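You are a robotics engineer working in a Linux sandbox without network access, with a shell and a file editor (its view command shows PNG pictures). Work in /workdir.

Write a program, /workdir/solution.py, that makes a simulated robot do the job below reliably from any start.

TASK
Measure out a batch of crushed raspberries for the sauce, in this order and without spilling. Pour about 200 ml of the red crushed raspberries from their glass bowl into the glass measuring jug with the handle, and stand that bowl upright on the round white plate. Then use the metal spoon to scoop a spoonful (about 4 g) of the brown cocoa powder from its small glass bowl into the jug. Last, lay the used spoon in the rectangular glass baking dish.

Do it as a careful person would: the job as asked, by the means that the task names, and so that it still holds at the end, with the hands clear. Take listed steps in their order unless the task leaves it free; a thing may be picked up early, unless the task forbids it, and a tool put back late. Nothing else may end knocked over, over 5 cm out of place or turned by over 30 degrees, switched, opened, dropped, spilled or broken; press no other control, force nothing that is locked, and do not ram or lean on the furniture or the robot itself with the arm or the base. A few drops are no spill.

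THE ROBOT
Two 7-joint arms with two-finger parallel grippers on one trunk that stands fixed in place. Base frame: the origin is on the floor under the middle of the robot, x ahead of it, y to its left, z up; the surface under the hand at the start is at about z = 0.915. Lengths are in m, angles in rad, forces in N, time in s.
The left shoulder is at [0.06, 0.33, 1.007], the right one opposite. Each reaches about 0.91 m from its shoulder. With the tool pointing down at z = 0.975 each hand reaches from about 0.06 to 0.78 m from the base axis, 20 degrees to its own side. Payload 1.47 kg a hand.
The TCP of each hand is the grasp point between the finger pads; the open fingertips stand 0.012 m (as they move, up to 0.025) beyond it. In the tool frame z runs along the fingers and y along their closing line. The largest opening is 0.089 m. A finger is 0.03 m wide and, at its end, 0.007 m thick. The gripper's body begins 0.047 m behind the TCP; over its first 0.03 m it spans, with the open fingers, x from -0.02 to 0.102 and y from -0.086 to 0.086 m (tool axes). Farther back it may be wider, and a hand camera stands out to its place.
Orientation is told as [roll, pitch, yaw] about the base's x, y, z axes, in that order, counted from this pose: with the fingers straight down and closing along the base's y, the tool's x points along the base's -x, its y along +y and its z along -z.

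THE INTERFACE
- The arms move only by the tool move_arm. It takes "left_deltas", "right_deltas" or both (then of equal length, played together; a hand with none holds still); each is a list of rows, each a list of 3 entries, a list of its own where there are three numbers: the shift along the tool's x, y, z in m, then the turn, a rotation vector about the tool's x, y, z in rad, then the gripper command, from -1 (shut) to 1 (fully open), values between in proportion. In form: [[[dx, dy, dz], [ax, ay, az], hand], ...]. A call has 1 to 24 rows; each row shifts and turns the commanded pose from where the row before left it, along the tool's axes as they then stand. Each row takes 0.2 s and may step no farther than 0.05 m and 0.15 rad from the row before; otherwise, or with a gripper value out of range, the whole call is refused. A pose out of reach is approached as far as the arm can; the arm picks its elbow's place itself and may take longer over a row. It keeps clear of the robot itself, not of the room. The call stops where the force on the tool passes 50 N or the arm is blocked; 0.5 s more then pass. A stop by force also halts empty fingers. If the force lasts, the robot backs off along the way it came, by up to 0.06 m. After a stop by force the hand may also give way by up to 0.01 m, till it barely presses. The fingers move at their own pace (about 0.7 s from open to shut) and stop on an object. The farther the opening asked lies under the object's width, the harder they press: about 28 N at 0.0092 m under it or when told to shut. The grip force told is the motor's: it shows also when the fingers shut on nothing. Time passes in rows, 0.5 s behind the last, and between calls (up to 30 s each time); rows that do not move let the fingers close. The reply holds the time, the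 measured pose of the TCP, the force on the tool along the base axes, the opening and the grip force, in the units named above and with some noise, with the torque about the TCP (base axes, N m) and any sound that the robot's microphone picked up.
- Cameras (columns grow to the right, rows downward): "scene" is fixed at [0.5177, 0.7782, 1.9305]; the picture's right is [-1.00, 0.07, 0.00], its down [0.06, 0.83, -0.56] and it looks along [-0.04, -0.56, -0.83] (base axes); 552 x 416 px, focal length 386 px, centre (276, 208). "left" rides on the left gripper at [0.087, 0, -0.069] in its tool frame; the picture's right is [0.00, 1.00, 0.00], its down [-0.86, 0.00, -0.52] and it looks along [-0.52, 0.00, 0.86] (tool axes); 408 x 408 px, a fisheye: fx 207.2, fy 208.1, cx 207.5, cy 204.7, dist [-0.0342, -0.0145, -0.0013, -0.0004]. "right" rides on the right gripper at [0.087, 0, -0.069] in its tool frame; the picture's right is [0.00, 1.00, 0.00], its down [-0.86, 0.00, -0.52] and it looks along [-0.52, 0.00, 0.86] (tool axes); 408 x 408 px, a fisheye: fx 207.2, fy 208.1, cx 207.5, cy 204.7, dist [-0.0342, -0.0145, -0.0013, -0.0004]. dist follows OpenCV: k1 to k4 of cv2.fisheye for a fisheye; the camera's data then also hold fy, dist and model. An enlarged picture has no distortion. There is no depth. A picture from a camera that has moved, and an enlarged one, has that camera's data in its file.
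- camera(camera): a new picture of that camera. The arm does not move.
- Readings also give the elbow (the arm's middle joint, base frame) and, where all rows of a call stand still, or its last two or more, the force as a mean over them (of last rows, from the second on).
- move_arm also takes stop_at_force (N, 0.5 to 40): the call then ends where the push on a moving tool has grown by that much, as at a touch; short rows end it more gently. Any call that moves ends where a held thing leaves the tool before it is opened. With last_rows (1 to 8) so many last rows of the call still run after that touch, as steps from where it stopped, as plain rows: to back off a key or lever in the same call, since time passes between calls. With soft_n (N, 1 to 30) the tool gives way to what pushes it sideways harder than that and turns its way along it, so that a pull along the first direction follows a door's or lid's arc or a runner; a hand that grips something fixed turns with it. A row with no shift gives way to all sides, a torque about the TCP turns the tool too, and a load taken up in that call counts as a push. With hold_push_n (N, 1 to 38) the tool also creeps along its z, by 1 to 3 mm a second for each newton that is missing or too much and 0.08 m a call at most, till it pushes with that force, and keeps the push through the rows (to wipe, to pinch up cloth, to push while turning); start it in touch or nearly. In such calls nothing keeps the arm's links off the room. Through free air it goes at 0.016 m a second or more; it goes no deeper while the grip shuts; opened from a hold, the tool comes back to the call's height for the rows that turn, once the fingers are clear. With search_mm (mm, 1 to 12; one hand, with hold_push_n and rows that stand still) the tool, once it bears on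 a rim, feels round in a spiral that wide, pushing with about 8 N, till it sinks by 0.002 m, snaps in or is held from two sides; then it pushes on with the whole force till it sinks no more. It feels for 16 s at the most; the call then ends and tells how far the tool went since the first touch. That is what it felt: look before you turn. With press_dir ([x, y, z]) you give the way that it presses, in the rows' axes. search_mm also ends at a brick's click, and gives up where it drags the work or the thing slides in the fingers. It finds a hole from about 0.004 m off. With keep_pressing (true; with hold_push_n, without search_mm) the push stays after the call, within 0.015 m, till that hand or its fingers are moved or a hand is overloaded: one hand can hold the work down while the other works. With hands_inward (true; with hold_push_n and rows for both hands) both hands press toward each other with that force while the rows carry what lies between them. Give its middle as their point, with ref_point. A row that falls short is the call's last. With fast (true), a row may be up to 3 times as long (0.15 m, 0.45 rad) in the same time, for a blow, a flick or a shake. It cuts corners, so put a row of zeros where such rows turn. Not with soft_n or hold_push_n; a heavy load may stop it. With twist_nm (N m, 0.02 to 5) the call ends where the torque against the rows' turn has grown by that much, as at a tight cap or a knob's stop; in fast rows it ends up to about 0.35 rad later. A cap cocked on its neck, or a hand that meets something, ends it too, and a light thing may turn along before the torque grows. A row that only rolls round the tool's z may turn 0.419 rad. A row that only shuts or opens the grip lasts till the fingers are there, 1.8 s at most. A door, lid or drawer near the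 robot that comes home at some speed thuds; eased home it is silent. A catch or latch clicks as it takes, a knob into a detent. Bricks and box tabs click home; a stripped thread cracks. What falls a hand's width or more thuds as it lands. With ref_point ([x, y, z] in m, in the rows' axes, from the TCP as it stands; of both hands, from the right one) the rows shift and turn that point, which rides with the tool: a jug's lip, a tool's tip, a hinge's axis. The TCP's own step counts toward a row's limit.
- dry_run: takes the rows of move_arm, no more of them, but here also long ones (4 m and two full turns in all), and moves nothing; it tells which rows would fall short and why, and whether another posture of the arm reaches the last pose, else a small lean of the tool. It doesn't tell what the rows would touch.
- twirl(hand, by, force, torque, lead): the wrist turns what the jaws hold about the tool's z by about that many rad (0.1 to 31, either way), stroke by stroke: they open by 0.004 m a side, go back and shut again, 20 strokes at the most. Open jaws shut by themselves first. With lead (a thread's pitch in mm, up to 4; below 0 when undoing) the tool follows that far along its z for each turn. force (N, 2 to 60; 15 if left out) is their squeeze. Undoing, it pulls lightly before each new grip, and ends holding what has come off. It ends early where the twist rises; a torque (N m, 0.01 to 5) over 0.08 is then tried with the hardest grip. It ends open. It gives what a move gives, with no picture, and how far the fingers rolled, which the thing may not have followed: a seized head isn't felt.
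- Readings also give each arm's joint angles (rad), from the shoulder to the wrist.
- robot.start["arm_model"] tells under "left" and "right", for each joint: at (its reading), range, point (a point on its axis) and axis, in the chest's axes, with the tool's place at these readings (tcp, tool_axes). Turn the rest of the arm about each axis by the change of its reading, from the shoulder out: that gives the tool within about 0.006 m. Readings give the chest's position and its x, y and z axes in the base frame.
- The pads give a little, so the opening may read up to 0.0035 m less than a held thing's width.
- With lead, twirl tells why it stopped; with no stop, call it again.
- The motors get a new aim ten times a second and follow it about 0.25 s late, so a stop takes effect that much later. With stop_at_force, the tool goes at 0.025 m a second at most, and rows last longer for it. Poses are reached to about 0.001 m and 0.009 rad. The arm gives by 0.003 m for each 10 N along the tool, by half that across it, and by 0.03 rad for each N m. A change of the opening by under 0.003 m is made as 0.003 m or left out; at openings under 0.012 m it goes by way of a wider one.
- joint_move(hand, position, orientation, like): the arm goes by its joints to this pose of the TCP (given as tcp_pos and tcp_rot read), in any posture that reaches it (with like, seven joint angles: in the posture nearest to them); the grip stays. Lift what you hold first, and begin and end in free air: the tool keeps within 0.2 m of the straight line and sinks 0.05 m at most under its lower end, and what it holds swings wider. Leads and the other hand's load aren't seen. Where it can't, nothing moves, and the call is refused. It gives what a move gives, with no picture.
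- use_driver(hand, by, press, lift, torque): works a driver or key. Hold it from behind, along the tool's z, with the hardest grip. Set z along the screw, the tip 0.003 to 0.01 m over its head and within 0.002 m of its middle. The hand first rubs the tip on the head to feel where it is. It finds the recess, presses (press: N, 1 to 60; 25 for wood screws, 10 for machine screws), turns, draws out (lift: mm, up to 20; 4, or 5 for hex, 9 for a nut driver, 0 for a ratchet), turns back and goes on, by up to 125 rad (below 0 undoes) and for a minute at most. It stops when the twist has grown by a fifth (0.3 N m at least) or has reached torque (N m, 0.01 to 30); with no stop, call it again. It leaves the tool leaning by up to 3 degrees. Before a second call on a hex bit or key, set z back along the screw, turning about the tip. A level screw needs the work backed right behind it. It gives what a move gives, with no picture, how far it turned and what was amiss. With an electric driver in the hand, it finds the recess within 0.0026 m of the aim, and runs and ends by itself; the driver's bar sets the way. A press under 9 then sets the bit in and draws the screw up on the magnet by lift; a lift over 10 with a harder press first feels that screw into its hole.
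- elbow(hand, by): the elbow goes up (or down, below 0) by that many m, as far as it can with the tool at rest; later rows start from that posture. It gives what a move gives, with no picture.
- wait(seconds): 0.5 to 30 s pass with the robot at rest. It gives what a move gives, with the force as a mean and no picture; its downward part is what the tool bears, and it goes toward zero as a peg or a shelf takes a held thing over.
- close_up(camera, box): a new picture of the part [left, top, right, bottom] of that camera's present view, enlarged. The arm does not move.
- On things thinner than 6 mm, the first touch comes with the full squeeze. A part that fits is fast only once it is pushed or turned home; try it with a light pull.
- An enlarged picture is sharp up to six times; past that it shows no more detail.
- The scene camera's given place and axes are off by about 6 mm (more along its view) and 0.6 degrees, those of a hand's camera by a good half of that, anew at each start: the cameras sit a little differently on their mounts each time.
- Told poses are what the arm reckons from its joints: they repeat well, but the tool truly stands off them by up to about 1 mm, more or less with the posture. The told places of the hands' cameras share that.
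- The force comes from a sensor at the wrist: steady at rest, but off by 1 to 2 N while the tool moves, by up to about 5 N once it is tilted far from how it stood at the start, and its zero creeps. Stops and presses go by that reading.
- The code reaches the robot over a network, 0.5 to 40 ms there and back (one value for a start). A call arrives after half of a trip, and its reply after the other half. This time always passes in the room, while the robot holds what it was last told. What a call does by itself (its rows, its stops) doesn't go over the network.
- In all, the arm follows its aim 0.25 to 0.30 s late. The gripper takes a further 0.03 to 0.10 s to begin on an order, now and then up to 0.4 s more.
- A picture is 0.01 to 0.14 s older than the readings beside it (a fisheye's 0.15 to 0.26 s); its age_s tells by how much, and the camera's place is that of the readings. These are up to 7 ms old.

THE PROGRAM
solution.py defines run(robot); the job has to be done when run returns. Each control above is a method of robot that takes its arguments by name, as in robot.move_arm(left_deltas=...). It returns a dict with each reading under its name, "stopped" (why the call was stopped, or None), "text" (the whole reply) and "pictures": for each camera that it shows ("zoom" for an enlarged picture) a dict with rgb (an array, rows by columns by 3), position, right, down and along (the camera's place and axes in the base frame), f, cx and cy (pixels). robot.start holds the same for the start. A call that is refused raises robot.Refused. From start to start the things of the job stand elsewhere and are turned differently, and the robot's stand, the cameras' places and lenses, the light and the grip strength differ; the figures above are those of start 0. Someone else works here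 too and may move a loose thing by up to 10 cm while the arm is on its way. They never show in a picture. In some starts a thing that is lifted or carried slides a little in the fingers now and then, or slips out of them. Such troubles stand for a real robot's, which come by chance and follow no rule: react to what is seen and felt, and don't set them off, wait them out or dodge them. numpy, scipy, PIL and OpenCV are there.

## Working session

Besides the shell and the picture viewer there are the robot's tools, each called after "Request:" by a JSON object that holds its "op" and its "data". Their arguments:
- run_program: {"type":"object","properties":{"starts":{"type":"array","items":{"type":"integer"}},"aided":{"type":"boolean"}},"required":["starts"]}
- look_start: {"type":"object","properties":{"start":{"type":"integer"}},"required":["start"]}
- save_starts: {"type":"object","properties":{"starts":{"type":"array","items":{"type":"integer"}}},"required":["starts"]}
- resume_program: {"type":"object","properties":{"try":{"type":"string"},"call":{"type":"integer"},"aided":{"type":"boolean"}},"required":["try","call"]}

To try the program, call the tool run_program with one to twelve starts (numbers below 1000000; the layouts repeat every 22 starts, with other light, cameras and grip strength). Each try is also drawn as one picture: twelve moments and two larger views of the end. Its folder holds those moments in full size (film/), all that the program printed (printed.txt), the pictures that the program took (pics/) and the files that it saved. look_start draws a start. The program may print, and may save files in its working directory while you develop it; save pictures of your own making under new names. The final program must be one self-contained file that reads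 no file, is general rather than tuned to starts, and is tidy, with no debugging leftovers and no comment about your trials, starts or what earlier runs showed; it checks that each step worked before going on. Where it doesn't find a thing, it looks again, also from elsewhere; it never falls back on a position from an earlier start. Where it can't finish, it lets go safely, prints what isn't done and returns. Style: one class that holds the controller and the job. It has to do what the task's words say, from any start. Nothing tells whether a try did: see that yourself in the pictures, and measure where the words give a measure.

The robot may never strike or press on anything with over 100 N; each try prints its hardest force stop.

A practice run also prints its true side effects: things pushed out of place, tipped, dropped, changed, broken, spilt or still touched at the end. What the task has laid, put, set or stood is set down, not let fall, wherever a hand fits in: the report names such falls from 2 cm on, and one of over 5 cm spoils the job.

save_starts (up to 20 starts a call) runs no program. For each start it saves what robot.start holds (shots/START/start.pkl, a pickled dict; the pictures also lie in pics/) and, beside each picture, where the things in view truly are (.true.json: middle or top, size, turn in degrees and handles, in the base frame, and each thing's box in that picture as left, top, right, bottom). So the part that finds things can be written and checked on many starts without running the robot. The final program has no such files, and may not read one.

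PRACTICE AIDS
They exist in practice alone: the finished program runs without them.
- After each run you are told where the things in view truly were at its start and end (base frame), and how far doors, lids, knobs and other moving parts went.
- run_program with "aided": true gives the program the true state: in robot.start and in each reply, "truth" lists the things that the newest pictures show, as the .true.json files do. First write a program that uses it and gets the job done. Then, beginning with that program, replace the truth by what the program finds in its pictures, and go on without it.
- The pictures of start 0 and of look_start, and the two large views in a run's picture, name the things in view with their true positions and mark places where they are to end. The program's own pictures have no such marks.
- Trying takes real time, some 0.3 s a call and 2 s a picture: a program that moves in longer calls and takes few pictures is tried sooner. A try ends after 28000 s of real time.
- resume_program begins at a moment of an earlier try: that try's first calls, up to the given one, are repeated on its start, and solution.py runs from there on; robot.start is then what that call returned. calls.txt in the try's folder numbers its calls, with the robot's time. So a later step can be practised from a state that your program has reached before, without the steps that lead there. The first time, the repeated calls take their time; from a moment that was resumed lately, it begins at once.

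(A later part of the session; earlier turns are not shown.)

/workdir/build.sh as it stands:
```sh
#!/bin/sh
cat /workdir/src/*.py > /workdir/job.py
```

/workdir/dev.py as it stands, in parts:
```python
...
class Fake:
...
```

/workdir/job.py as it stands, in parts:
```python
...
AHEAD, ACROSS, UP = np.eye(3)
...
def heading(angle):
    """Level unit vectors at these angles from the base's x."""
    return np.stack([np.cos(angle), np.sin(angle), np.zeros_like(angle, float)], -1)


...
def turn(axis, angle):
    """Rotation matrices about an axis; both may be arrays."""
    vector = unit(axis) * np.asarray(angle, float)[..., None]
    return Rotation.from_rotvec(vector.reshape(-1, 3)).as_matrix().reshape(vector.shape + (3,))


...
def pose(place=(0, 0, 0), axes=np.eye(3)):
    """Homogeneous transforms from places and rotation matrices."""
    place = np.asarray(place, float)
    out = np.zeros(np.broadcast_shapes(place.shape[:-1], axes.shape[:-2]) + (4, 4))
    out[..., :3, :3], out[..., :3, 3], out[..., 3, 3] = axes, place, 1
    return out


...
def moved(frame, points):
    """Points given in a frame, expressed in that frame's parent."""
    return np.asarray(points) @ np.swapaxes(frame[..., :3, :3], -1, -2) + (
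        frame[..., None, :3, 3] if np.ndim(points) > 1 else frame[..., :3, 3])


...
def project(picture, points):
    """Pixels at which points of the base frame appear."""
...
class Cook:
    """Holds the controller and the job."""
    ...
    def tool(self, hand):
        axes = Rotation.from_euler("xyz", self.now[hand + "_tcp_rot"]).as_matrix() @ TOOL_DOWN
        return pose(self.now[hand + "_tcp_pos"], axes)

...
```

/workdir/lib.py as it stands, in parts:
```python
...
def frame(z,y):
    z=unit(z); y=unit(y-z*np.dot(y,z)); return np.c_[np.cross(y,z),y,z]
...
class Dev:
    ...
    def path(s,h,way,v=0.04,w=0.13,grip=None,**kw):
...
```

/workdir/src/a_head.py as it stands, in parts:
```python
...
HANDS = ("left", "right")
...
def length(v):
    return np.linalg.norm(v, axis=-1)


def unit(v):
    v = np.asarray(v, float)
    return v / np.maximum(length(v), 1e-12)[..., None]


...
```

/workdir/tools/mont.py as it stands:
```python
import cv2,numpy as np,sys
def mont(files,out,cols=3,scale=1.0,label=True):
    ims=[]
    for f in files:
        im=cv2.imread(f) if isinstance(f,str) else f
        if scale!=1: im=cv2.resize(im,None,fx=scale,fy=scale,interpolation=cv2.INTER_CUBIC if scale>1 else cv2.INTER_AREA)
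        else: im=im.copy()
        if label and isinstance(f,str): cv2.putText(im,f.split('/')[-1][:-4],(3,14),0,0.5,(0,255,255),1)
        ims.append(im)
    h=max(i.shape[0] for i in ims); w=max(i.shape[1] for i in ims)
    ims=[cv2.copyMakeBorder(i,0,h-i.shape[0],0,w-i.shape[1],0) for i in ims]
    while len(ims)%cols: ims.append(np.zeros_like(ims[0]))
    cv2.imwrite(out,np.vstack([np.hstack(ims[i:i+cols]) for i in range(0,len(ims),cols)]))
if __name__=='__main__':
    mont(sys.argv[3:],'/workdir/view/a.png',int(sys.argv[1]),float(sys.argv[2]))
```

View /workdir/view/a.png

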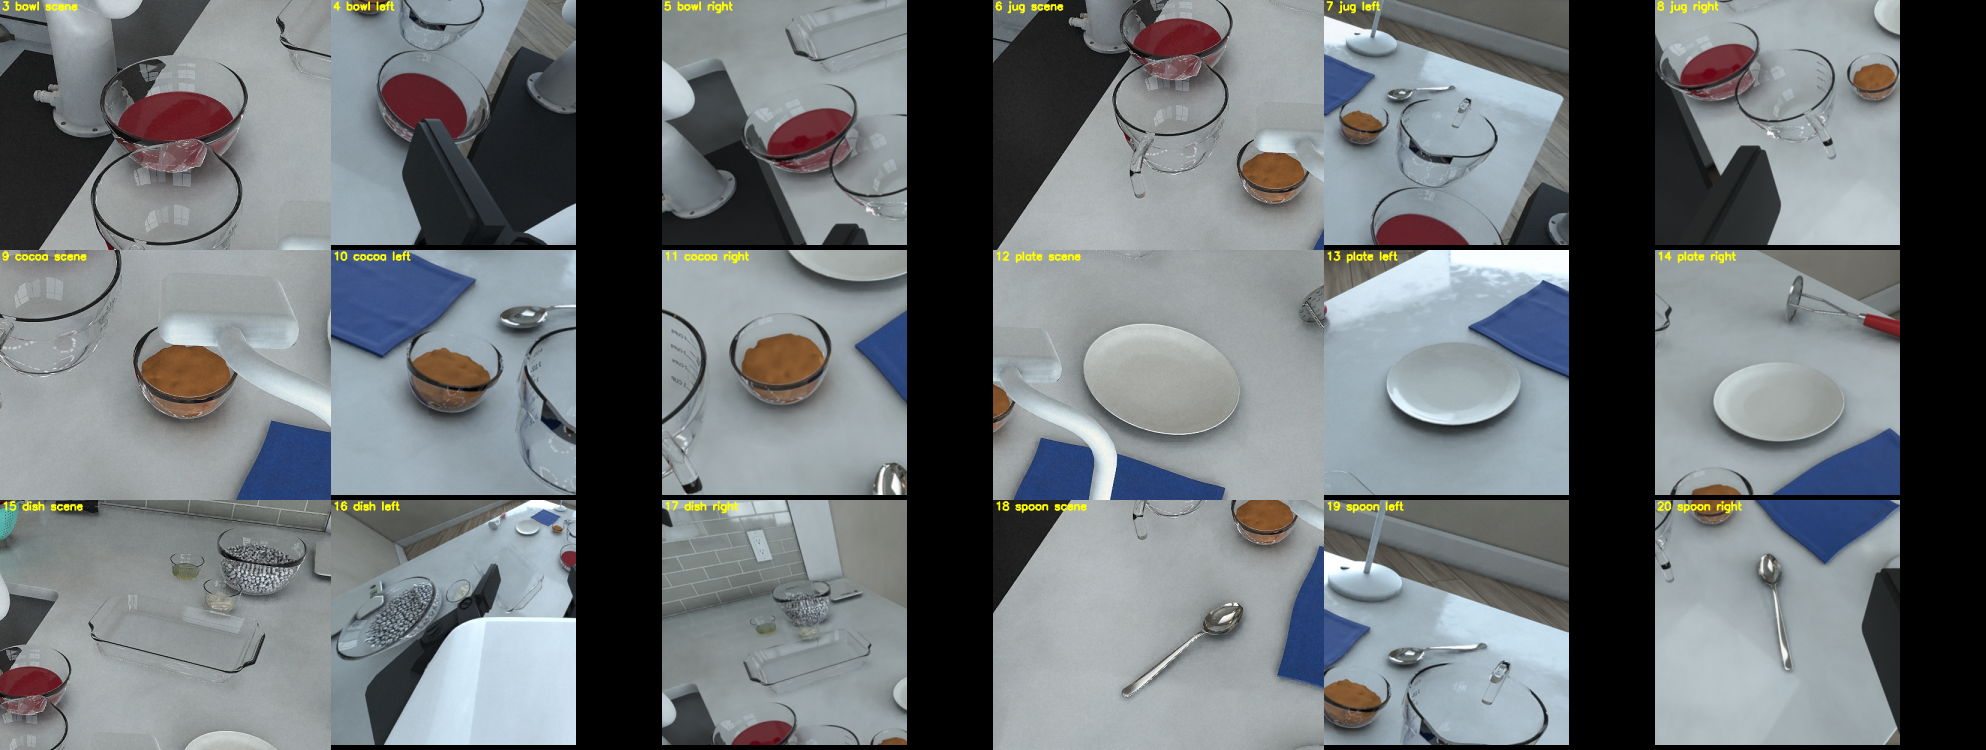

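```bash
cd /workdir && cat > tools/data.py <<'E'
import sys,pickle,json,glob
sys.path.insert(0,'/workdir'); sys.path.insert(0,'/workdir/tools')
from dev import *
from mont import mont
NAMES=dict(bowl='empty glass bowl',jug='glass measuring jug',cocoa='small bowl of cocoa',plate='side plate',dish='glass baking dish',spoon='spoon')
def tposes(tr):
    o={}
    for k,n in NAMES.items():
        t=tr.get(n)
        if t is None or 'foot_top_z' not in t: continue
        c=np.array(t['centre']); a=np.radians(t['yaw'])
        if k!='spoon': c[2]=t['foot_top_z'][0]
        if k=='jug': c=c+heading(a)*0.0175
        o[k]=pose(c,turn(UP,a))
    return o
def log(run): return pickle.load(open(f'/workdir/runs/{run}/log.pkl','rb'))
def shot(n):
    f=Fake(n); tr={t['name']:t for t in f.start['truth'] if 'foot_top_z' in t}
    return f.start,tposes(tr)
def ortho(pic,T,z,hx,hy,res):
    x,y=np.meshgrid(np.arange(-hx,hx,res),-np.arange(-hy,hy,res))
    u=project(pic,moved(T,np.stack([x,y,z+0*x],-1).reshape(-1,3))).reshape(x.shape+(2,)).astype(np.float32)
    return cv2.remap(pic['rgb'],u[...,0],u[...,1],cv2.INTER_LINEAR)
def bgr(im): return np.ascontiguousarray(im[...,::-1])
E
cat > tools/t9.py <<'E'
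from data import *
ims=[]
for n in range(110,121):
    for e in log(f'015_start{n}'):
        if e['tag']=='dish' and e['cam']!='left':
            T=tposes(e['truth'])['dish']; im=bgr(ortho(e['pic'],T,0.05,0.23,0.15,0.001))
            cv2.rectangle(im,(35,30),(425,270),(0,255,0),1); ims.append(im)
mont(ims[:16],'/workdir/view/a.png',4,1)
E
cd tools && python t9.py
```

```text
(no output)
```

View /workdir/view/a.png

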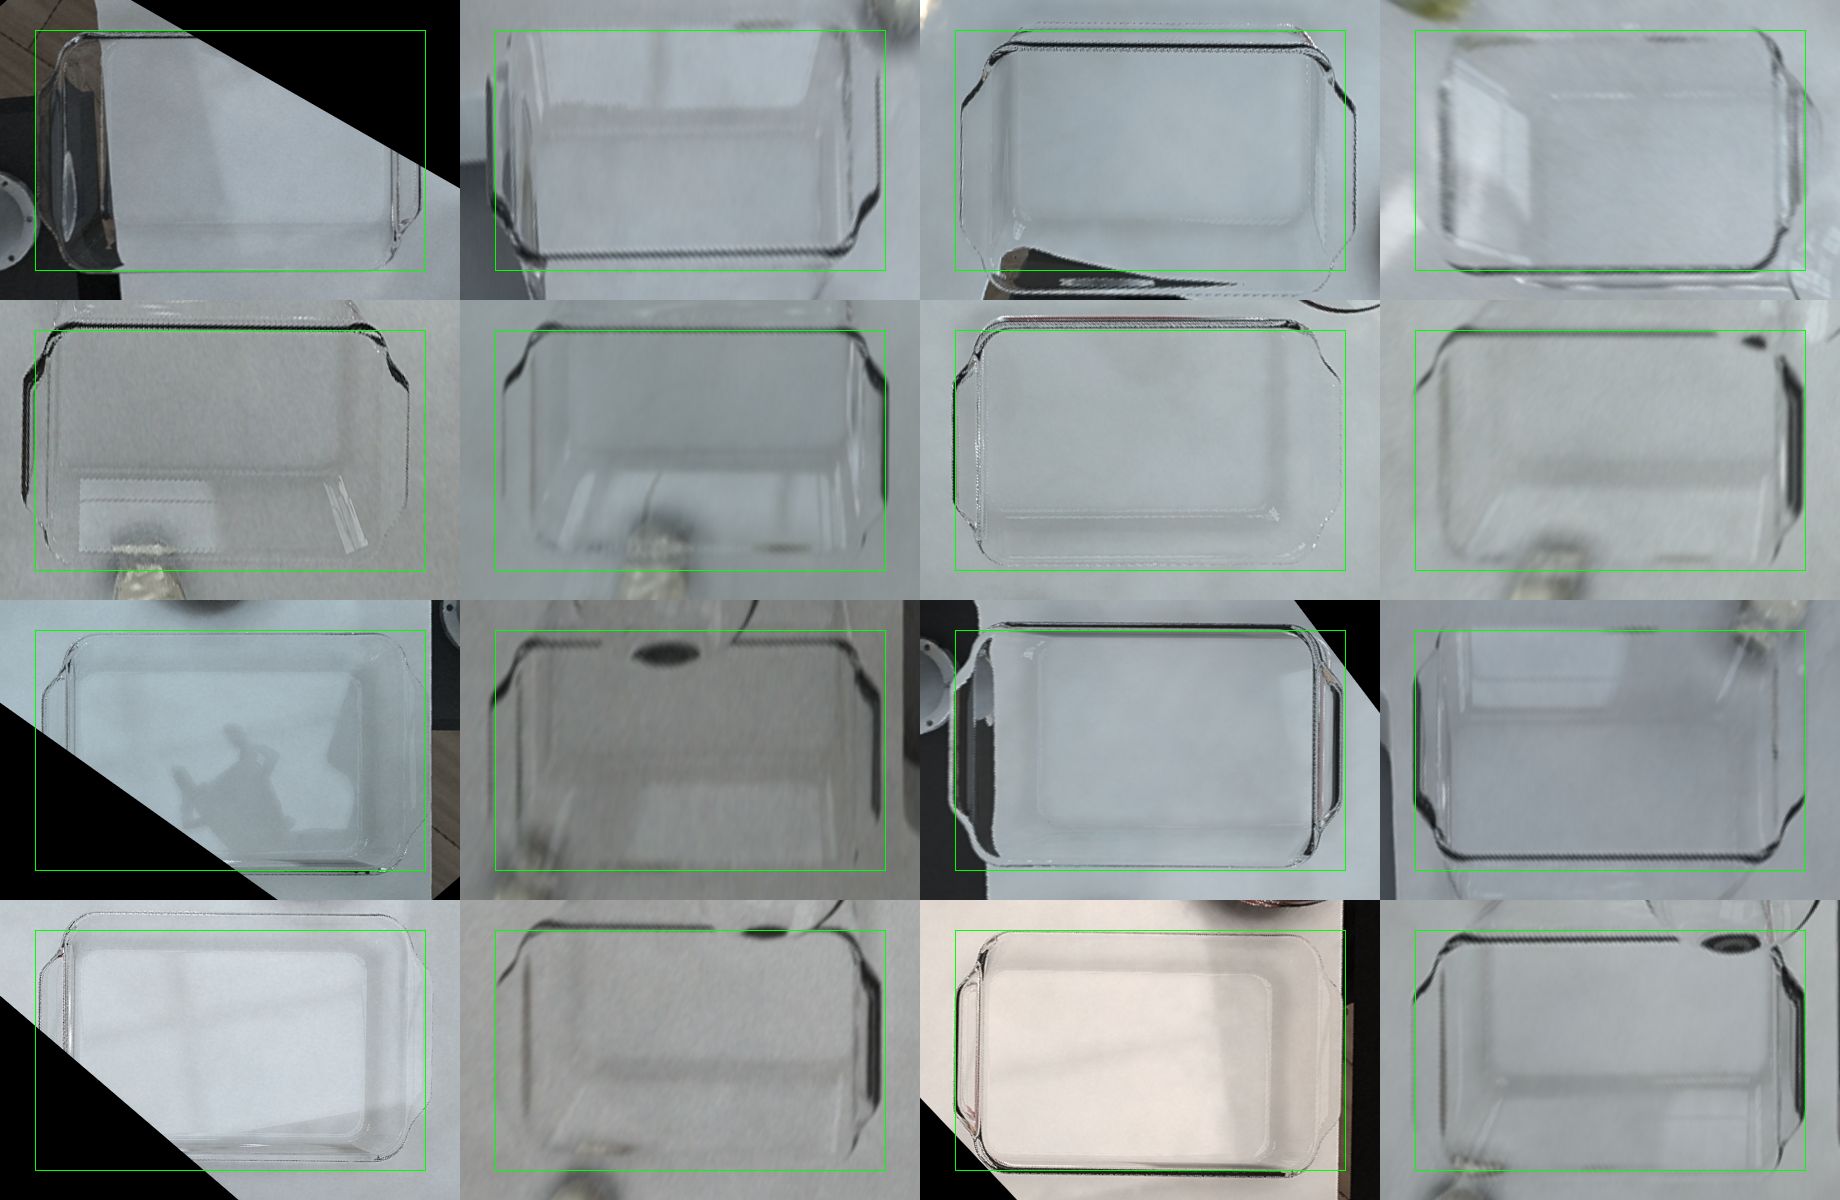

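```bash
cd /workdir && cat > tools/t10.py <<'E'
from data import *
ims=[]
for n in range(110,121):
    for e in log(f'015_start{n}'):
        if e['tag']=='spoon' and e['cam']=='right':
            T=tposes(e['truth'])['spoon']; im=bgr(ortho(e['pic'],T,0.0,0.115,0.04,0.0005)); ims.append(im)
for n in range(110,121):
    for e in log(f'015_start{n}'):
        if e['tag']=='spoon' and e['cam']=='scene':
            T=tposes(e['truth'])['spoon']; im=bgr(ortho(e['pic'],T,0.0,0.115,0.04,0.0005)); ims.append(im)
mont(ims[:20],'/workdir/view/m0.png',4,1)
ims=[]
for n in range(110,121):
    for e in log(f'015_start{n}'):
        if e['tag']=='jug':
            T=tposes(e['truth'])['jug']; im=bgr(ortho(e['pic'],T,0.114,0.14,0.11,0.001)); cv2.circle(im,(140,110),74,(0,255,0),1); ims.append(im)
mont(ims[:24],'/workdir/view/m1.png',6,1.1)
E
cd tools && python t10.py
```

```text
(no output)
```

View /workdir/view/m0.png

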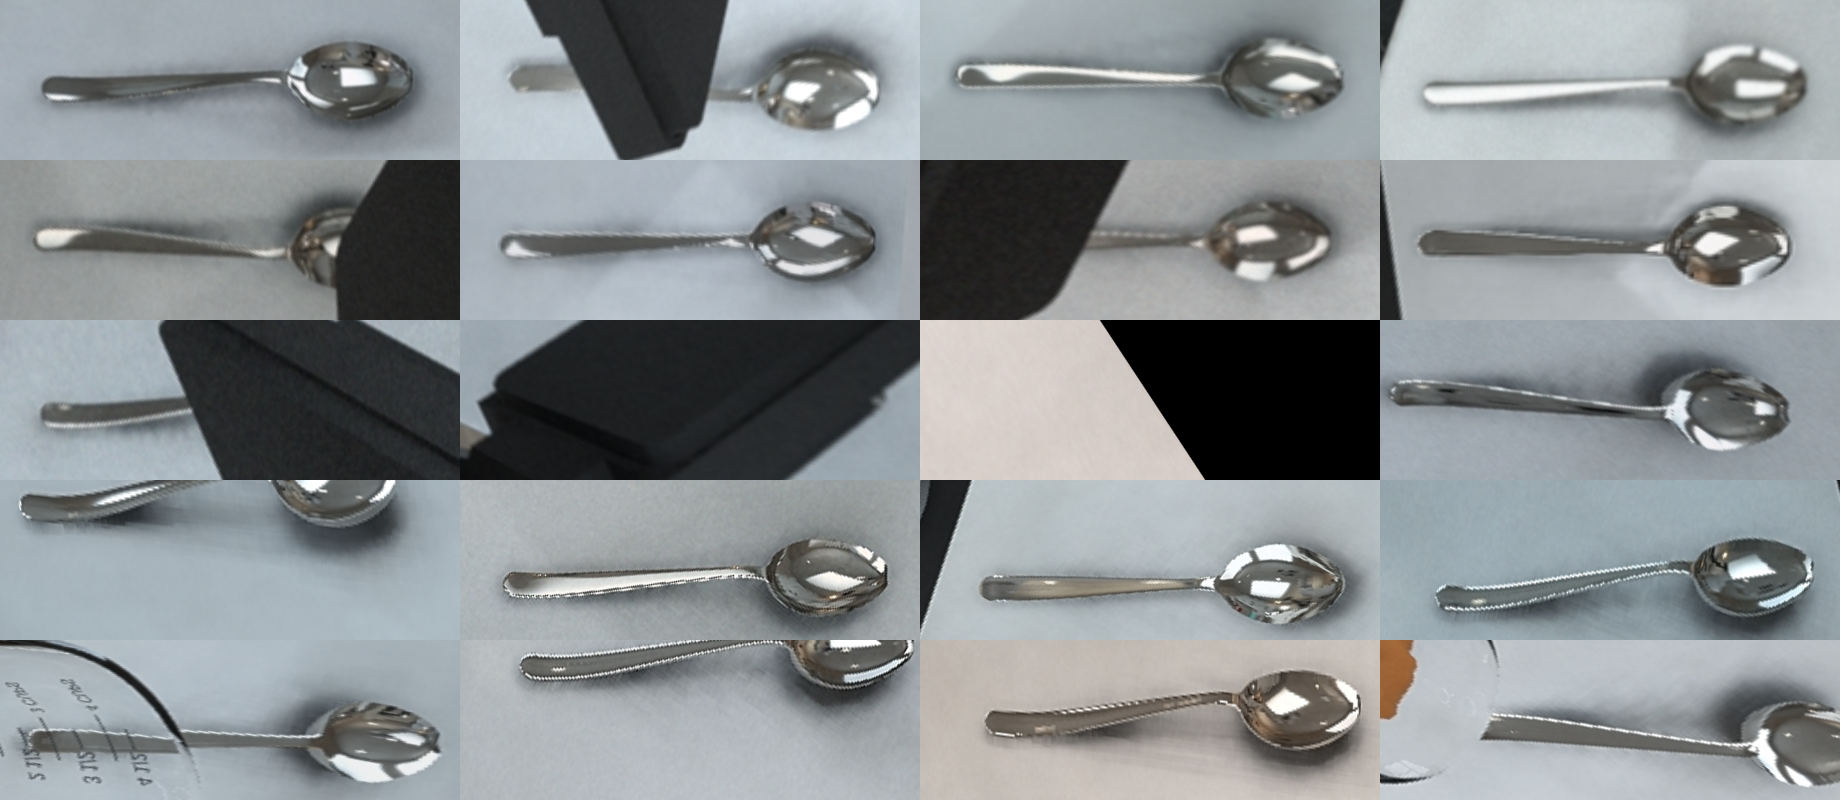

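View /workdir/view/m1.png

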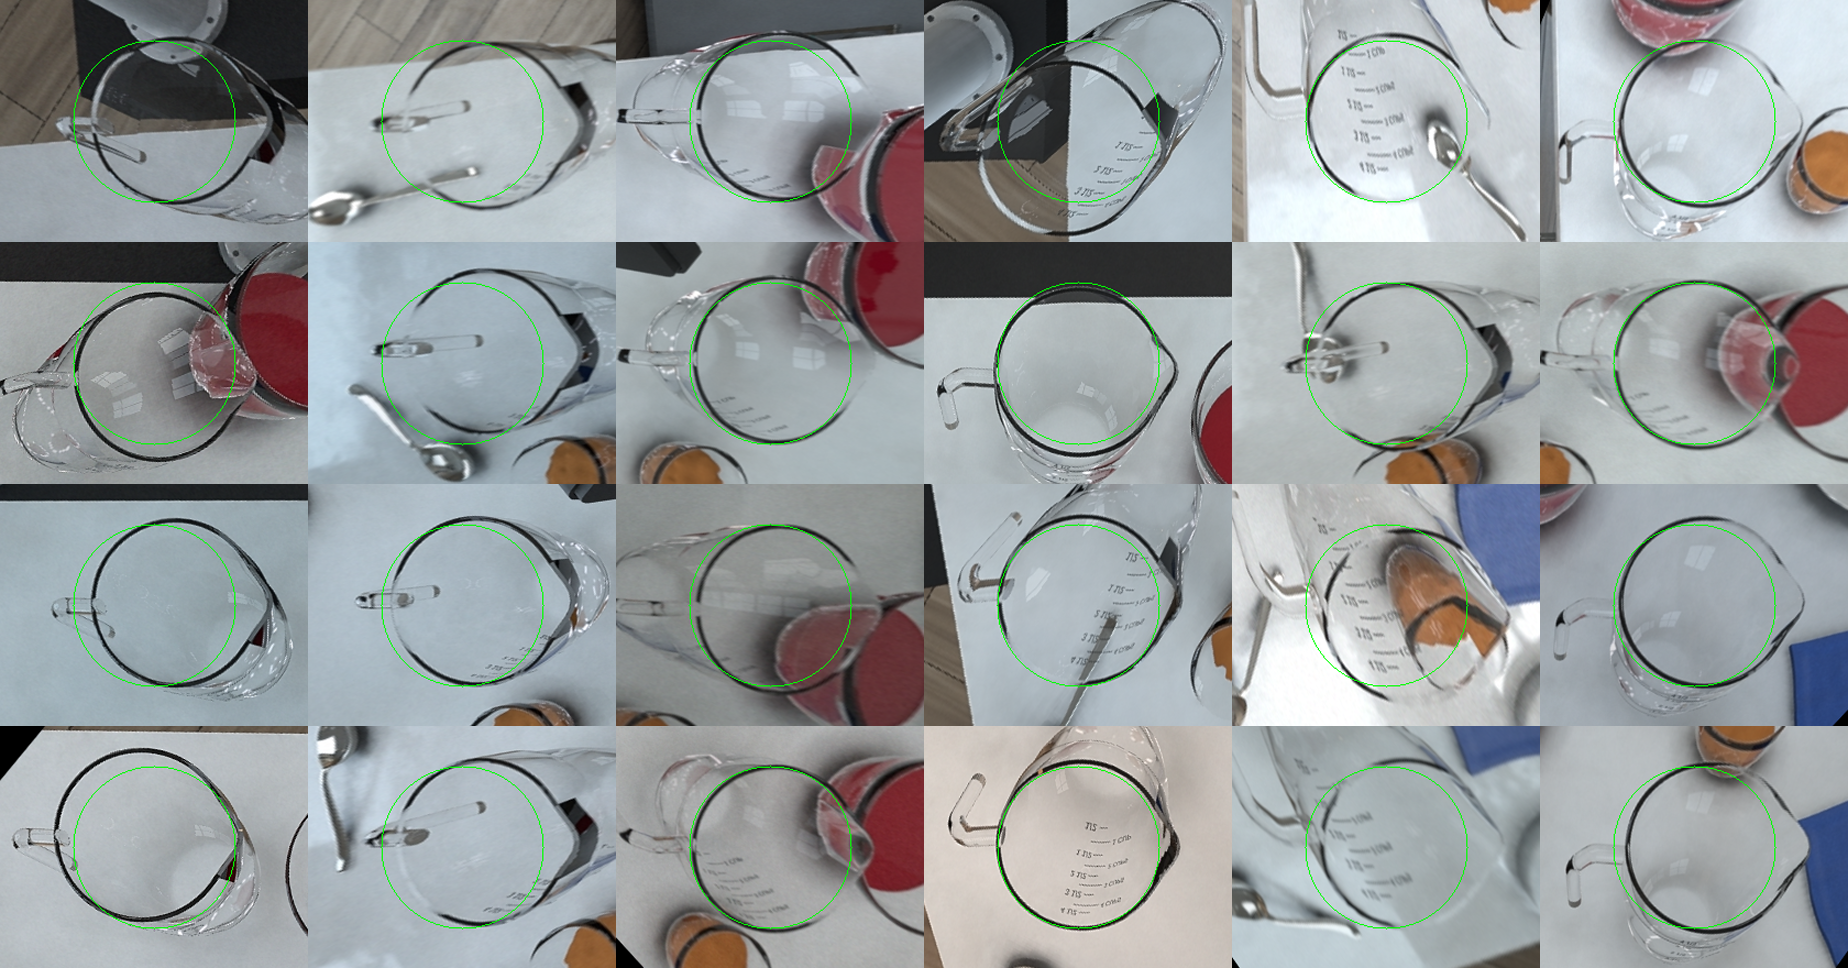

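```bash
cd /workdir && cat > tools/t11.py <<'E'
from data import *
acc={'left':[], 'right':[]}
for n in list(range(44))+[54,76]:
    if n%22==21: continue
    st,_=shot(n)
    for h in HANDS:
        p=st['pictures'][h]; acc[h].append(p['rgb'].astype(np.float32))
        if n<6: 
            T=Cook.tool(type('x',(),dict(now=st))(),h)
            print(n,h,p['f'],p['fy'],p['cx'],p['cy'],p['dist'],(np.array(p['position'])-T[:3,3])@T[:3,:3],(T[:3,:3].T@np.array(p['along'])),st[h+'_gripper_width'])
ims=[bgr(np.clip(acc['left'][0]*1.3,0,255).astype(np.uint8))[200:],bgr(np.clip(np.mean(acc['left']+acc['right'],0)*1.3,0,255).astype(np.uint8))[200:]]
mont(ims,'/workdir/view/a.png',1,3)
E
cd tools && python t11.py
```

```text
0 left 207.2 208.1 207.5 204.7 [-0.0342 -0.0145 -0.0013 -0.0004] [ 0.0875  0.0012 -0.0698] [-0.5159 -0.0001  0.8567] 0.0889
0 right 207.2 208.1 207.5 204.7 [-0.0342 -0.0145 -0.0013 -0.0004] [ 0.0876  0.0007 -0.0696] [-0.5161  0.0008  0.8565] 0.0889
1 left 207.2 208.1 207.5 204.7 [-0.0342 -0.0145 -0.0013 -0.0004] [ 0.086  -0.0009 -0.0696] [-0.5165  0.0007  0.8563] 0.0888
1 right 207.2 208.1 207.5 204.7 [-0.0342 -0.0145 -0.0013 -0.0004] [ 0.0858 -0.0006 -0.0695] [-0.5169  0.0011  0.8561] 0.0888
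2 left 207.2 208.1 207.5 204.7 [-0.0342 -0.0145 -0.0013 -0.0004] [ 0.0872  0.0007 -0.0698] [-0.5148 -0.0004  0.8573] 0.0887
2 right 207.2 208.1 207.5 204.7 [-0.0342 -0.0145 -0.0013 -0.0004] [ 0.0872  0.     -0.0695] [-0.5158  0.0001  0.8568] 0.0887
3 left 207.2 208.1 207.5 204.7 [-0.0342 -0.0145 -0.0013 -0.0004] [ 0.0865  0.001  -0.0696] [-0.518  -0.0005  0.8554] 0.0888
3 right 207.2 208.1 207.5 204.7 [-0.0342 -0.0145 -0.0013 -0.0004] [ 0.0869  0.0011 -0.0693] [-0.5179 -0.0011  0.8555] 0.0888
4 left 207.2 208.1 207.5 204.7 [-0.0342 -0.0145 -0.0013 -0.0004] [ 0.0874  0.0008 -0.0695] [-0.5166 -0.0016  0.8563] 0.0887
4 right 207.2 208.1 207.5 204.7 [-0.0342 -0.0145 -0.0013 -0.0004] [ 0.0876  0.0005 -0.0696] [-0.5166 -0.0014  0.8563] 0.0887
5 left 207.2 208.1 207.5 204.7 [-0.0342 -0.0145 -0.0013 -0.0004] [ 0.0875  0.001  -0.0696] [-0.5167  0.0004  0.8561] 0.0888
5 right 207.2 208.1 207.5 204.7 [-0.0342 -0.0145 -0.0013 -0.0004] [ 0.0876  0.0001 -0.0695] [-0.5173  0.0014  0.8558] 0.0888
```

View /workdir/view/a.png

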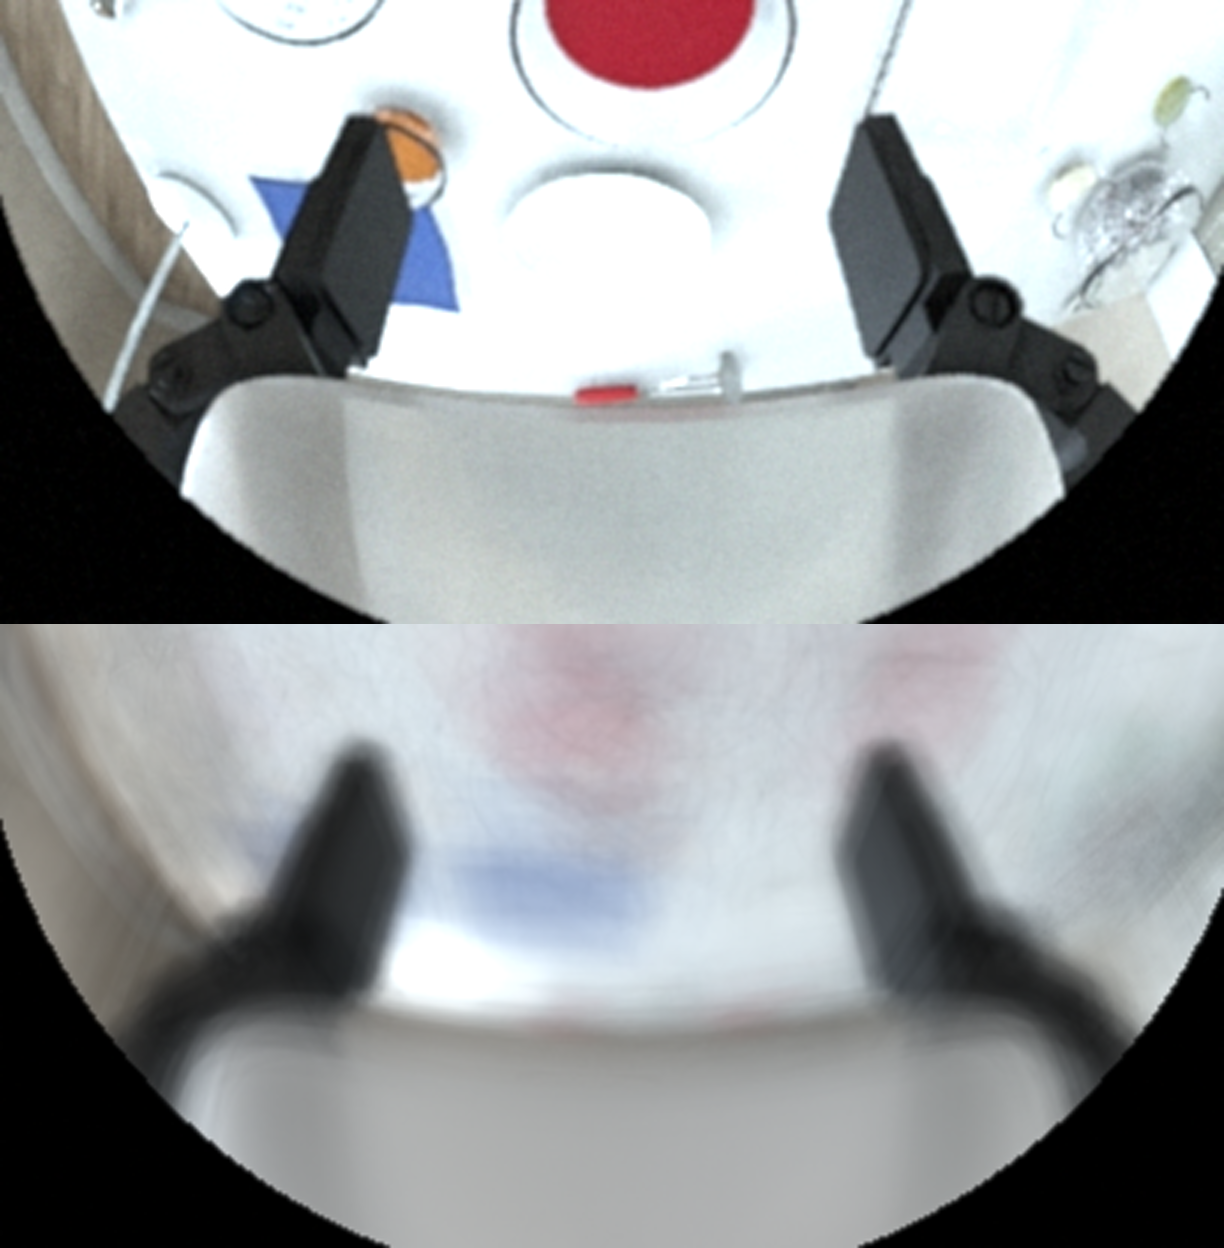

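```bash
cd /workdir && cat > src/a2_shapes.py <<'E'

def strokes(*lines, step=0.005):
    """Short straight pieces (pieces x 2 x 3) along lines that are given by their corners."""
    pieces = []
    for corners in map(np.array, lines):
        run = np.r_[0, np.cumsum(length(np.diff(corners, axis=0)))]
        marks = np.linspace(0, run[-1], 1 + max(1, round(run[-1] / step)))
        points = np.stack([np.interp(marks, run, column) for column in corners.T], 1)
        pieces.append(np.stack([points[:-1], points[1:]], 1))
    return np.concatenate(pieces)


def ring(radius, height, first=0, last=360):
    return radius * heading(np.radians(np.linspace(first, last, 91))) + height * UP


def mirrored(*lines):
    return [np.array(line) * [1, side, 1] for line in lines for side in (1, -1)]


# The edges by which each thing is known, in its own frame.
DISH_EDGE = np.array([[0, 0.117, 0.05], [0.138, 0.117, 0.05], [0.155, 0.110, 0.05], [0.166, 0.096, 0.05],
                      [0.172, 0.080, 0.05], [0.189, 0.063, 0.05], [0.192, 0.052, 0.05], [0.192, 0, 0.05]])
SPOON_EDGE = np.array([[-94, 0, -7], [-92, 4.5, -7], [-85, 6, -7], [-60, 5.5, -5], [-20, 4.3, 1], [20, 3.2, 7],
                       [30, 3.5, 6], [34, 7, 4], [39, 13, 4], [48, 17.5, 4], [60, 19.3, 4], [72, 18, 4], [83, 14, 4],
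                       [91, 8, 4], [95, 0, 4]]) / 1000
OUTLINES = {
    "bowl": strokes(ring(0.0855, 0.077)),
    "cocoa": strokes(ring(0.0465, 0.049), step=0.004),
    "plate": strokes(ring(0.099, 0.019)),
    "jug": strokes(ring(0.073, 0.112, 45, 315), *mirrored(
        [[0.052, 0.052, 0.112], [0.071, 0.032, 0.112], [0.089, 0.012, 0.112], [0.092, 0, 0.112]],
        [[-0.076, 0.006, 0.105], [-0.108, 0.006, 0.105]], [[-0.112, 0.006, 0.095], [-0.112, 0.006, 0.04]])),
    "dish": strokes(*mirrored(DISH_EDGE, DISH_EDGE * [-1, 1, 1], [[0.168, 0, 0.05], [0.168, 0.07, 0.05]],
                              [[-0.168, 0, 0.05], [-0.168, 0.07, 0.05]]), step=0.008),
    "spoon": strokes(*mirrored(SPOON_EDGE), step=0.004),
    "lamp": strokes(ring(0.07, 0.012), [[0, 0, 0.03], [0, 0, 0.39], [-0.015, 0.009, 0.425], [-0.07, 0.04, 0.447]],
                    [[-0.049, 0.06, 0.449], [-0.102, 0.043, 0.45], [-0.12, 0.10, 0.402], [-0.068, 0.116, 0.40],
                     [-0.049, 0.06, 0.449]], step=0.008)}
# The edges of the fully open fingers as their own camera sees them, in the tool frame.
FINGER_EDGES = strokes(*mirrored([[-0.015, 0.0445, -0.025], [-0.015, 0.0445, 0.012], [0.015, 0.0445, 0.012],
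                                  [0.015, 0.0515, 0.012], [0.015, 0.0535, -0.005]]), step=0.002)


def placed(frame, outline):
    return outline @ frame[:3, :3].T + frame[:3, 3]


def nudge(change):
    """The small transform of a shift and a rotation vector."""
    return pose(change[:3], Rotation.from_rotvec(change[3:]).as_matrix())


def camera_pose(picture):
    return pose(picture["position"], np.transpose([picture["right"], picture["down"], picture["along"]]))


def sample(image, pixels):
    """The picture's values at these pixels, zero outside it."""
    flat = np.clip(np.reshape(pixels, (len(pixels), -1, 2)), -9, 9999).astype(np.float32) - 0.5
    return cv2.remap(image, flat, None, cv2.INTER_LINEAR).reshape(pixels.shape[:-1] + image.shape[2:])


def smooth(image, pixels):
    return cv2.GaussianBlur(image, (0, 0), pixels)


def grain(rgb, blur=1.2, flatten=0.85):
    """Edge directions as vectors at the doubled angle; faint edges count nearly as much as strong ones."""
    light = smooth(np.log(rgb.astype(np.float32) + 30), 0.7)
    x, y = (cv2.Sobel(light, cv2.CV_32F, *order, scale=1 / 8) for order in ((1, 0), (0, 1)))
    power = smooth((x * x + y * y).mean(2), blur)
    seen = power[rgb.max(2) > 25]
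    floor = 2 * np.quantile(seen, 0.35) + 1e-6 if seen.size else 1.0
    doubled = smooth(np.dstack([(x * x - y * y).mean(2), (2 * x * y).mean(2)]), blur)
    return doubled / ((power + floor) ** flatten * 0.03 ** (2 - 2 * flatten))[..., None]


def doubled(normals):
    x, y = np.moveaxis(normals, -1, 0)
    return np.stack([x * x - y * y, 2 * x * y], -1)


def crossing(picture, outline):
    """The middle of each piece in the picture, and its normal there."""
    ends = project(picture, outline)
    return ends.mean(-2), unit(ends[..., 1, ::-1] - ends[..., 0, ::-1]) * [1, -1]


def edges(picture, pixels, normals):
    """How well the picture's edges at these pixels agree with the normals."""
    if "grain" not in picture:
        picture["grain"] = grain(picture["rgb"])
    return np.sum(sample(picture["grain"], pixels) * doubled(normals), -1)


def fit(pictures, shape, spread, blur=0.001, response=edges):
    """The change, within some spreads of zero, at which shape(change) lies best on the pictures' edges.

    Gives that change and the mean response along the shape for each picture.
    """
    random, spread = np.random.default_rng(0), np.array(spread, float)
    best = np.zeros(len(spread))
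    for share in (1, 0.25):
        outlines = np.array([shape((best + 0.01 * step) * spread) for step in np.eye(len(best) + 1)[:, 1:]])
        profiles = []
        for picture in pictures:
            middles, normals = crossing(picture, outlines)
            slopes = 100 * np.sum((middles[1:] - middles[0]) * normals[0], -1)
            scale = picture["f"] / length(outlines[0].mean((0, 1)) - picture["position"])
            least = max(blur * scale, picture.get("doubt", 0) * picture["f"], 0.5)
            reach = min(3 * share * np.quantile(length(slopes.T), 0.8) + 3 * least, 250)
            offsets = np.linspace(-reach, reach, 161)
            table = response(picture, middles[0, :, None] + offsets[:, None] * normals[0, :, None], normals[0, :, None])
            profiles.append((table, slopes * 80 / reach, least * 80 / reach))

        def merits(trials, width):
            out = []
            for table, slopes, least in profiles:
                soft = ndimage.gaussian_filter1d(table, max(least, 0.25 * np.median(length(slopes.T * width))))
                at = np.clip(80 + trials @ slopes, 0, 159.99)
                rows, low = np.arange(len(table)), at.astype(int)
                out.append((soft[rows, low] * (low + 1 - at) + soft[rows, low + 1] * (at - low)).mean(1))
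            return np.array(out)

        step, width = np.zeros(len(best)), share * np.eye(len(best))
        for count in (1500, 500, 400, 300, 300, 300):
            trials = step + random.normal(size=(count, len(best))) @ width.T
            merit = merits(trials, np.sqrt(np.sum(width ** 2, 1)) / 2).sum(0) - 0.004 * np.sum((best + trials) ** 2, 1)
            elite = trials[np.argsort(-merit)[:20]]
            step = elite[:6].mean(0)
            width = np.linalg.cholesky(np.atleast_2d(np.cov(elite.T)) + 0.08 * width @ width.T)
        best = best + step
    return best * spread, merits(step[None], 0)[:, 0]

E
mv src/a_head.py src/a1_head.py; ./build.sh
cat > tools/t12.py <<'E'
from data import *
def draw(pic,outl,im=None,s=3,col=(0,255,0)):
    if im is None: im=cv2.resize(bgr(pic['rgb']),None,fx=s,fy=s,interpolation=cv2.INTER_CUBIC)
    for a in project(pic,outl).mean(1): cv2.circle(im,tuple(int(v) for v in (a*s-0.5)*16),16,col,-1,cv2.LINE_AA,4)
    return im
ims=[]
for n in range(6):
    st,tp=shot(n)
    for h in HANDS:
        p=dict(st['pictures'][h]); T=Cook.tool(type('x',(),dict(now=st))(),h); C=camera_pose(p)
        shape=lambda c: placed(C@np.linalg.inv(nudge(c))@np.linalg.inv(C)@T,FINGER_EDGES)
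        t=time.time(); c,s=fit([p],shape,[.002]*3+[.004]*3,blur=0)
        print(n,h,c[:3]*1000,np.degrees(c[3:]),s,round(time.time()-t,2))
        ims.append(draw(p,shape(c),draw(p,shape(c*0),col=(0,0,255)))[660:1020,240:1020])
mont(ims[:8],'/workdir/view/a.png',2,1)
E
cd tools && python t12.py
```

```text
0 left [-0.6458  0.6698 -0.1059] [0.0076 0.0125 0.0979] [1.5736] 0.04
0 right [-2.0881 -0.1555  1.2298] [ 0.0463 -0.0314  0.0329] [1.6477] 0.04
1 left [ 1.7316 -0.5586 -2.5248] [0.0041 0.0596 0.0026] [1.7272] 0.04
1 right [-0.3428  2.1579  4.5235] [ 0.0231 -0.0163  0.019 ] [1.7272] 0.04
2 left [-1.4635  1.1977 -0.2264] [ 0.0329 -0.0528 -0.0078] [1.6458] 0.04
2 right [-1.9464  0.0655  6.8791] [ 0.081  -0.009   0.0771] [1.5664] 0.04
3 left [-0.7054 -3.6361  0.6605] [0.1246 0.0397 0.1456] [1.6791] 0.04
3 right [-1.4395  0.3691  2.2074] [0.0545 0.0148 0.1317] [1.6535] 0.04
4 left [1.8592 3.0254 0.5891] [-0.0152  0.0776  0.0367] [1.5095] 0.04
4 right [-3.7961 -1.2774  5.3926] [ 0.1108 -0.1001  0.0141] [1.5287] 0.04
5 left [ 4.6437 -1.3422  2.6207] [ 0.0911  0.1547 -0.0358] [1.7136] 0.04
5 right [-0.4163  0.7468 -1.4546] [-0.0027  0.011   0.0659] [1.7154] 0.04
```

View /workdir/view/a.png

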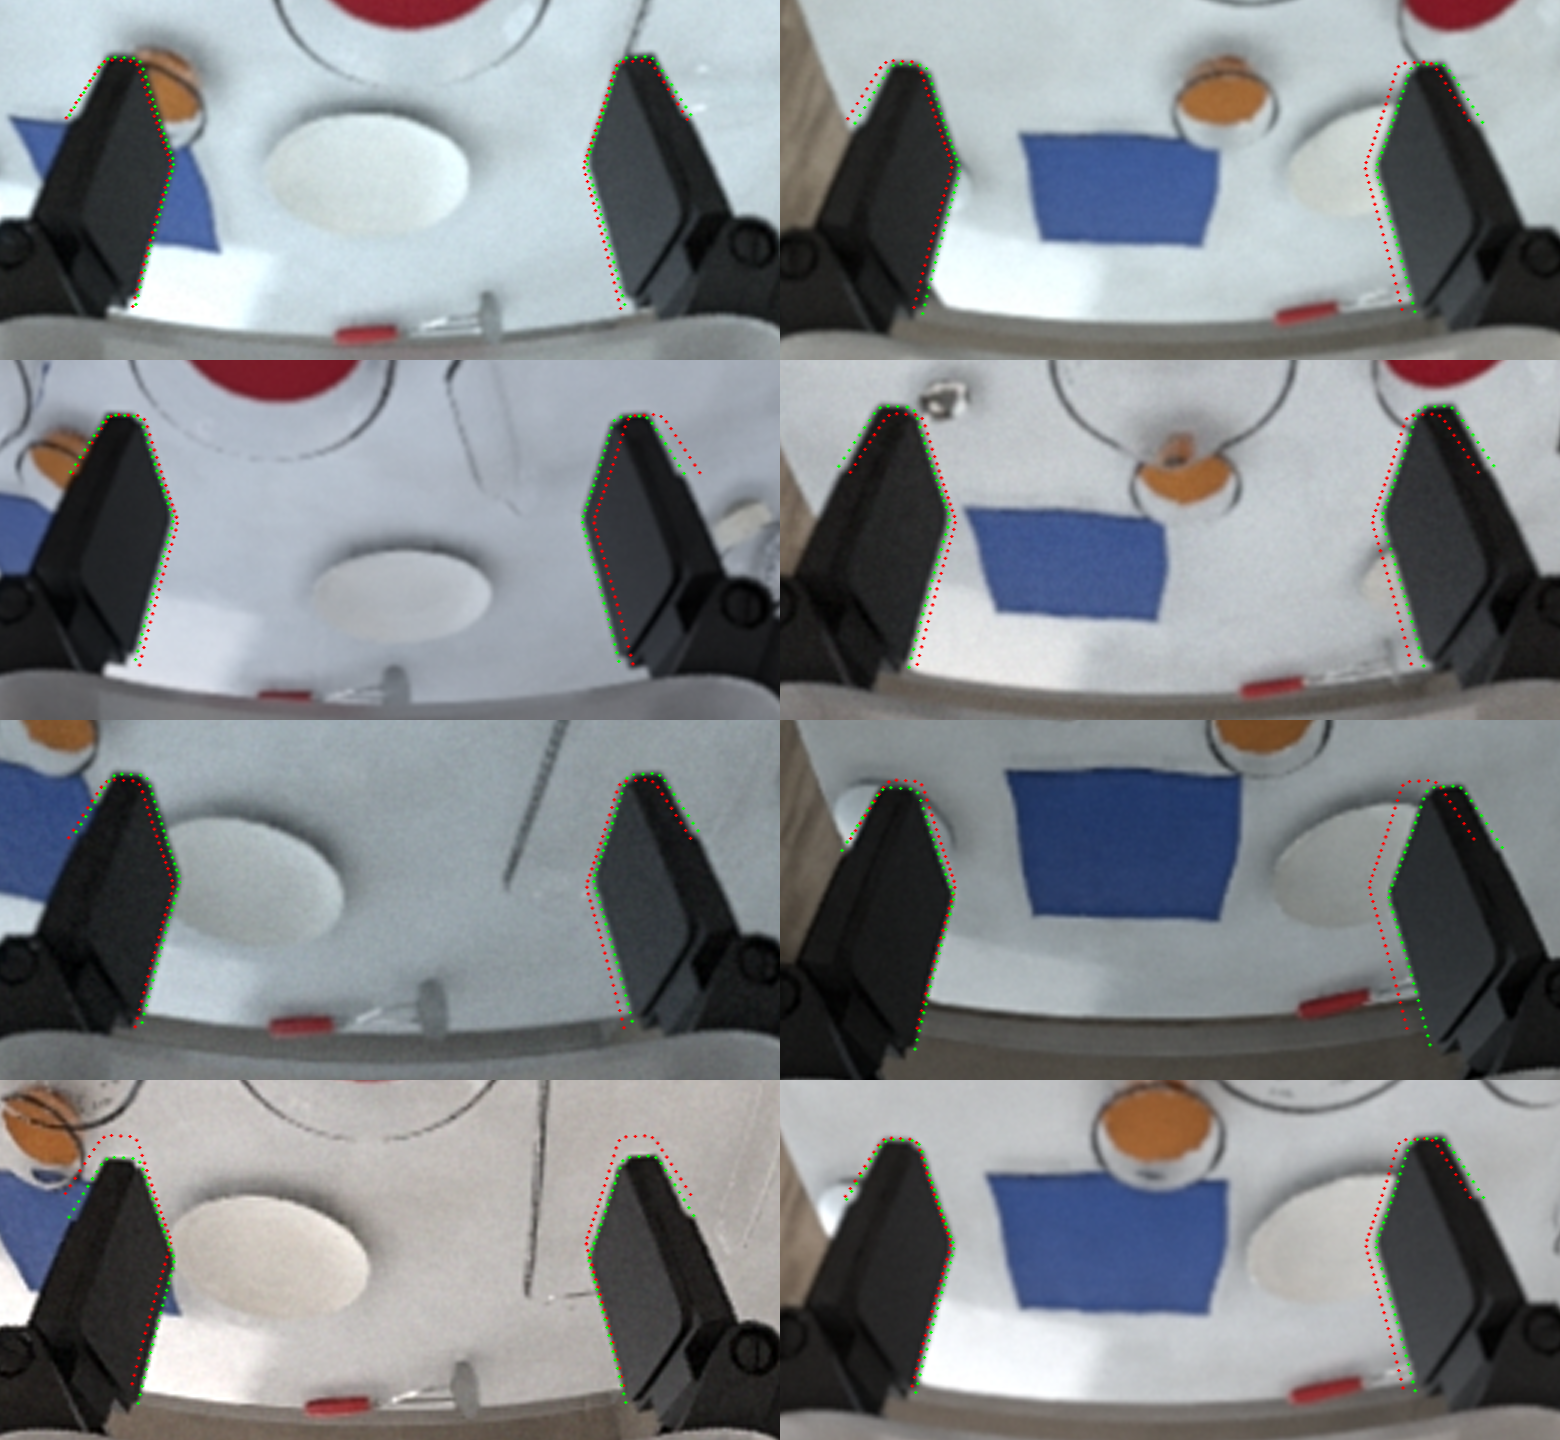

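```bash
cd /workdir && cat >> tools/data.py <<'E'
def draw(pic,outl,im=None,s=3,col=(0,255,0)):
    if im is None: im=cv2.resize(bgr(pic['rgb']),None,fx=s,fy=s,interpolation=cv2.INTER_CUBIC)
    for a in np.clip(project(pic,outl).mean(1),-99,2000): cv2.circle(im,tuple(int(v) for v in (a*s-0.5)*16),16,col,-1,cv2.LINE_AA,4)
    return im
def toolof(st,h): return Cook.tool(type('x',(),dict(now=st))(),h)
def mount(p,T,spread=[.002,.002,.003]+[.004]*3):
    C=camera_pose(p)
    shape=lambda c: placed(C@np.linalg.inv(nudge(c))@np.linalg.inv(C)@T,FINGER_EDGES)
    return fit([p],shape,spread,blur=0)
def corrected(p,c):
    C=camera_pose(p)@nudge(c); return dict(p,position=C[:3,3],right=C[:3,0],down=C[:3,1],along=C[:3,2])
E
cat > tools/t13.py <<'E'
from data import *
E={k:[] for k in('bowl','cocoa','jug','plate')}; Cs=[]
for n in list(range(44))+[54,76]:
    if n%22==21: continue
    st,tp=shot(n)
    for h in HANDS:
        p=dict(st['pictures'][h]); T=toolof(st,h); c,s=mount(p,T); Cs.append(np.r_[c,s]); q=corrected(p,c)
        for k in E:
            if k not in tp: continue
            u=project(p,tp[k][:3,3]+UP*ROUND[k][1])
            if u[1]>235 or length(u-204)>150: continue
            o=[]
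            for pp in(p,q):
                d,s=fit([pp],lambda d:placed(pose(d)@tp[k],OUTLINES[k]),[.004,.004,.004]); o+=[*(d*1000),*s]
                d,s=fit([pp],lambda d:placed(pose([*d,0])@tp[k],OUTLINES[k]),[.004,.004]); o+=[*(d*1000)]
            E[k].append(o)
Cs=np.array(Cs); print(Cs.mean(0),Cs.std(0),Cs[:,6].min())
for k,v in E.items():
    v=np.array(v)
    if len(v): print(k,len(v),'\n',np.median(v,0).round(2),'\n',v.std(0).round(2))
E
cd tools && python t13.py
```

```text
[-0.0003 -0.0006  0.0019  0.0008  0.      0.0002  1.6445] [0.0021 0.0023 0.0039 0.0009 0.0012 0.0017 0.0759] 1.4623155099588165
bowl 43 
 [-4.5  -1.54  5.06  1.15 -2.57 -0.66 -5.38 -0.47  3.71  1.14 -3.33 -0.65] 
 [3.05 4.47 3.63 0.2  3.84 4.08 2.06 4.21 2.35 0.2  2.61 3.22]
cocoa 12 
 [ -3.9    1.7  -11.8    1.07  -9.08   3.85  -6.33   1.16 -13.52   1.06 -10.1    2.82] 
 [3.96 2.3  6.48 0.13 4.78 4.12 2.89 2.96 7.9  0.14 5.   4.79]
jug 51 
 [ 0.29  4.81  2.01  0.9   1.46  4.89 -0.48  4.68  0.25  0.9  -0.46  4.76] 
 [5.   4.4  3.85 0.15 5.48 5.19 4.06 3.52 2.93 0.15 4.41 3.48]
```

```bash
cd /workdir && cat > tools/t14.py <<'E'
from data import *
ims=[]
for n in range(0,14):
    st,tp=shot(n)
    for h in HANDS:
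        p=dict(st['pictures'][h]); T=toolof(st,h); c,s=mount(p,T); q=corrected(p,c)
        im=None; ok=False
        for k in ('bowl','cocoa','jug','plate'):
            if k not in tp: continue
            im=draw(q,placed(tp[k],OUTLINES[k]),im,s=2)
        ims.append(im[:600,60:760])
mont(ims[:6],'/workdir/view/a.png',3,0.9)
E
cd tools && python t14.py
```

```text
(no output)
```

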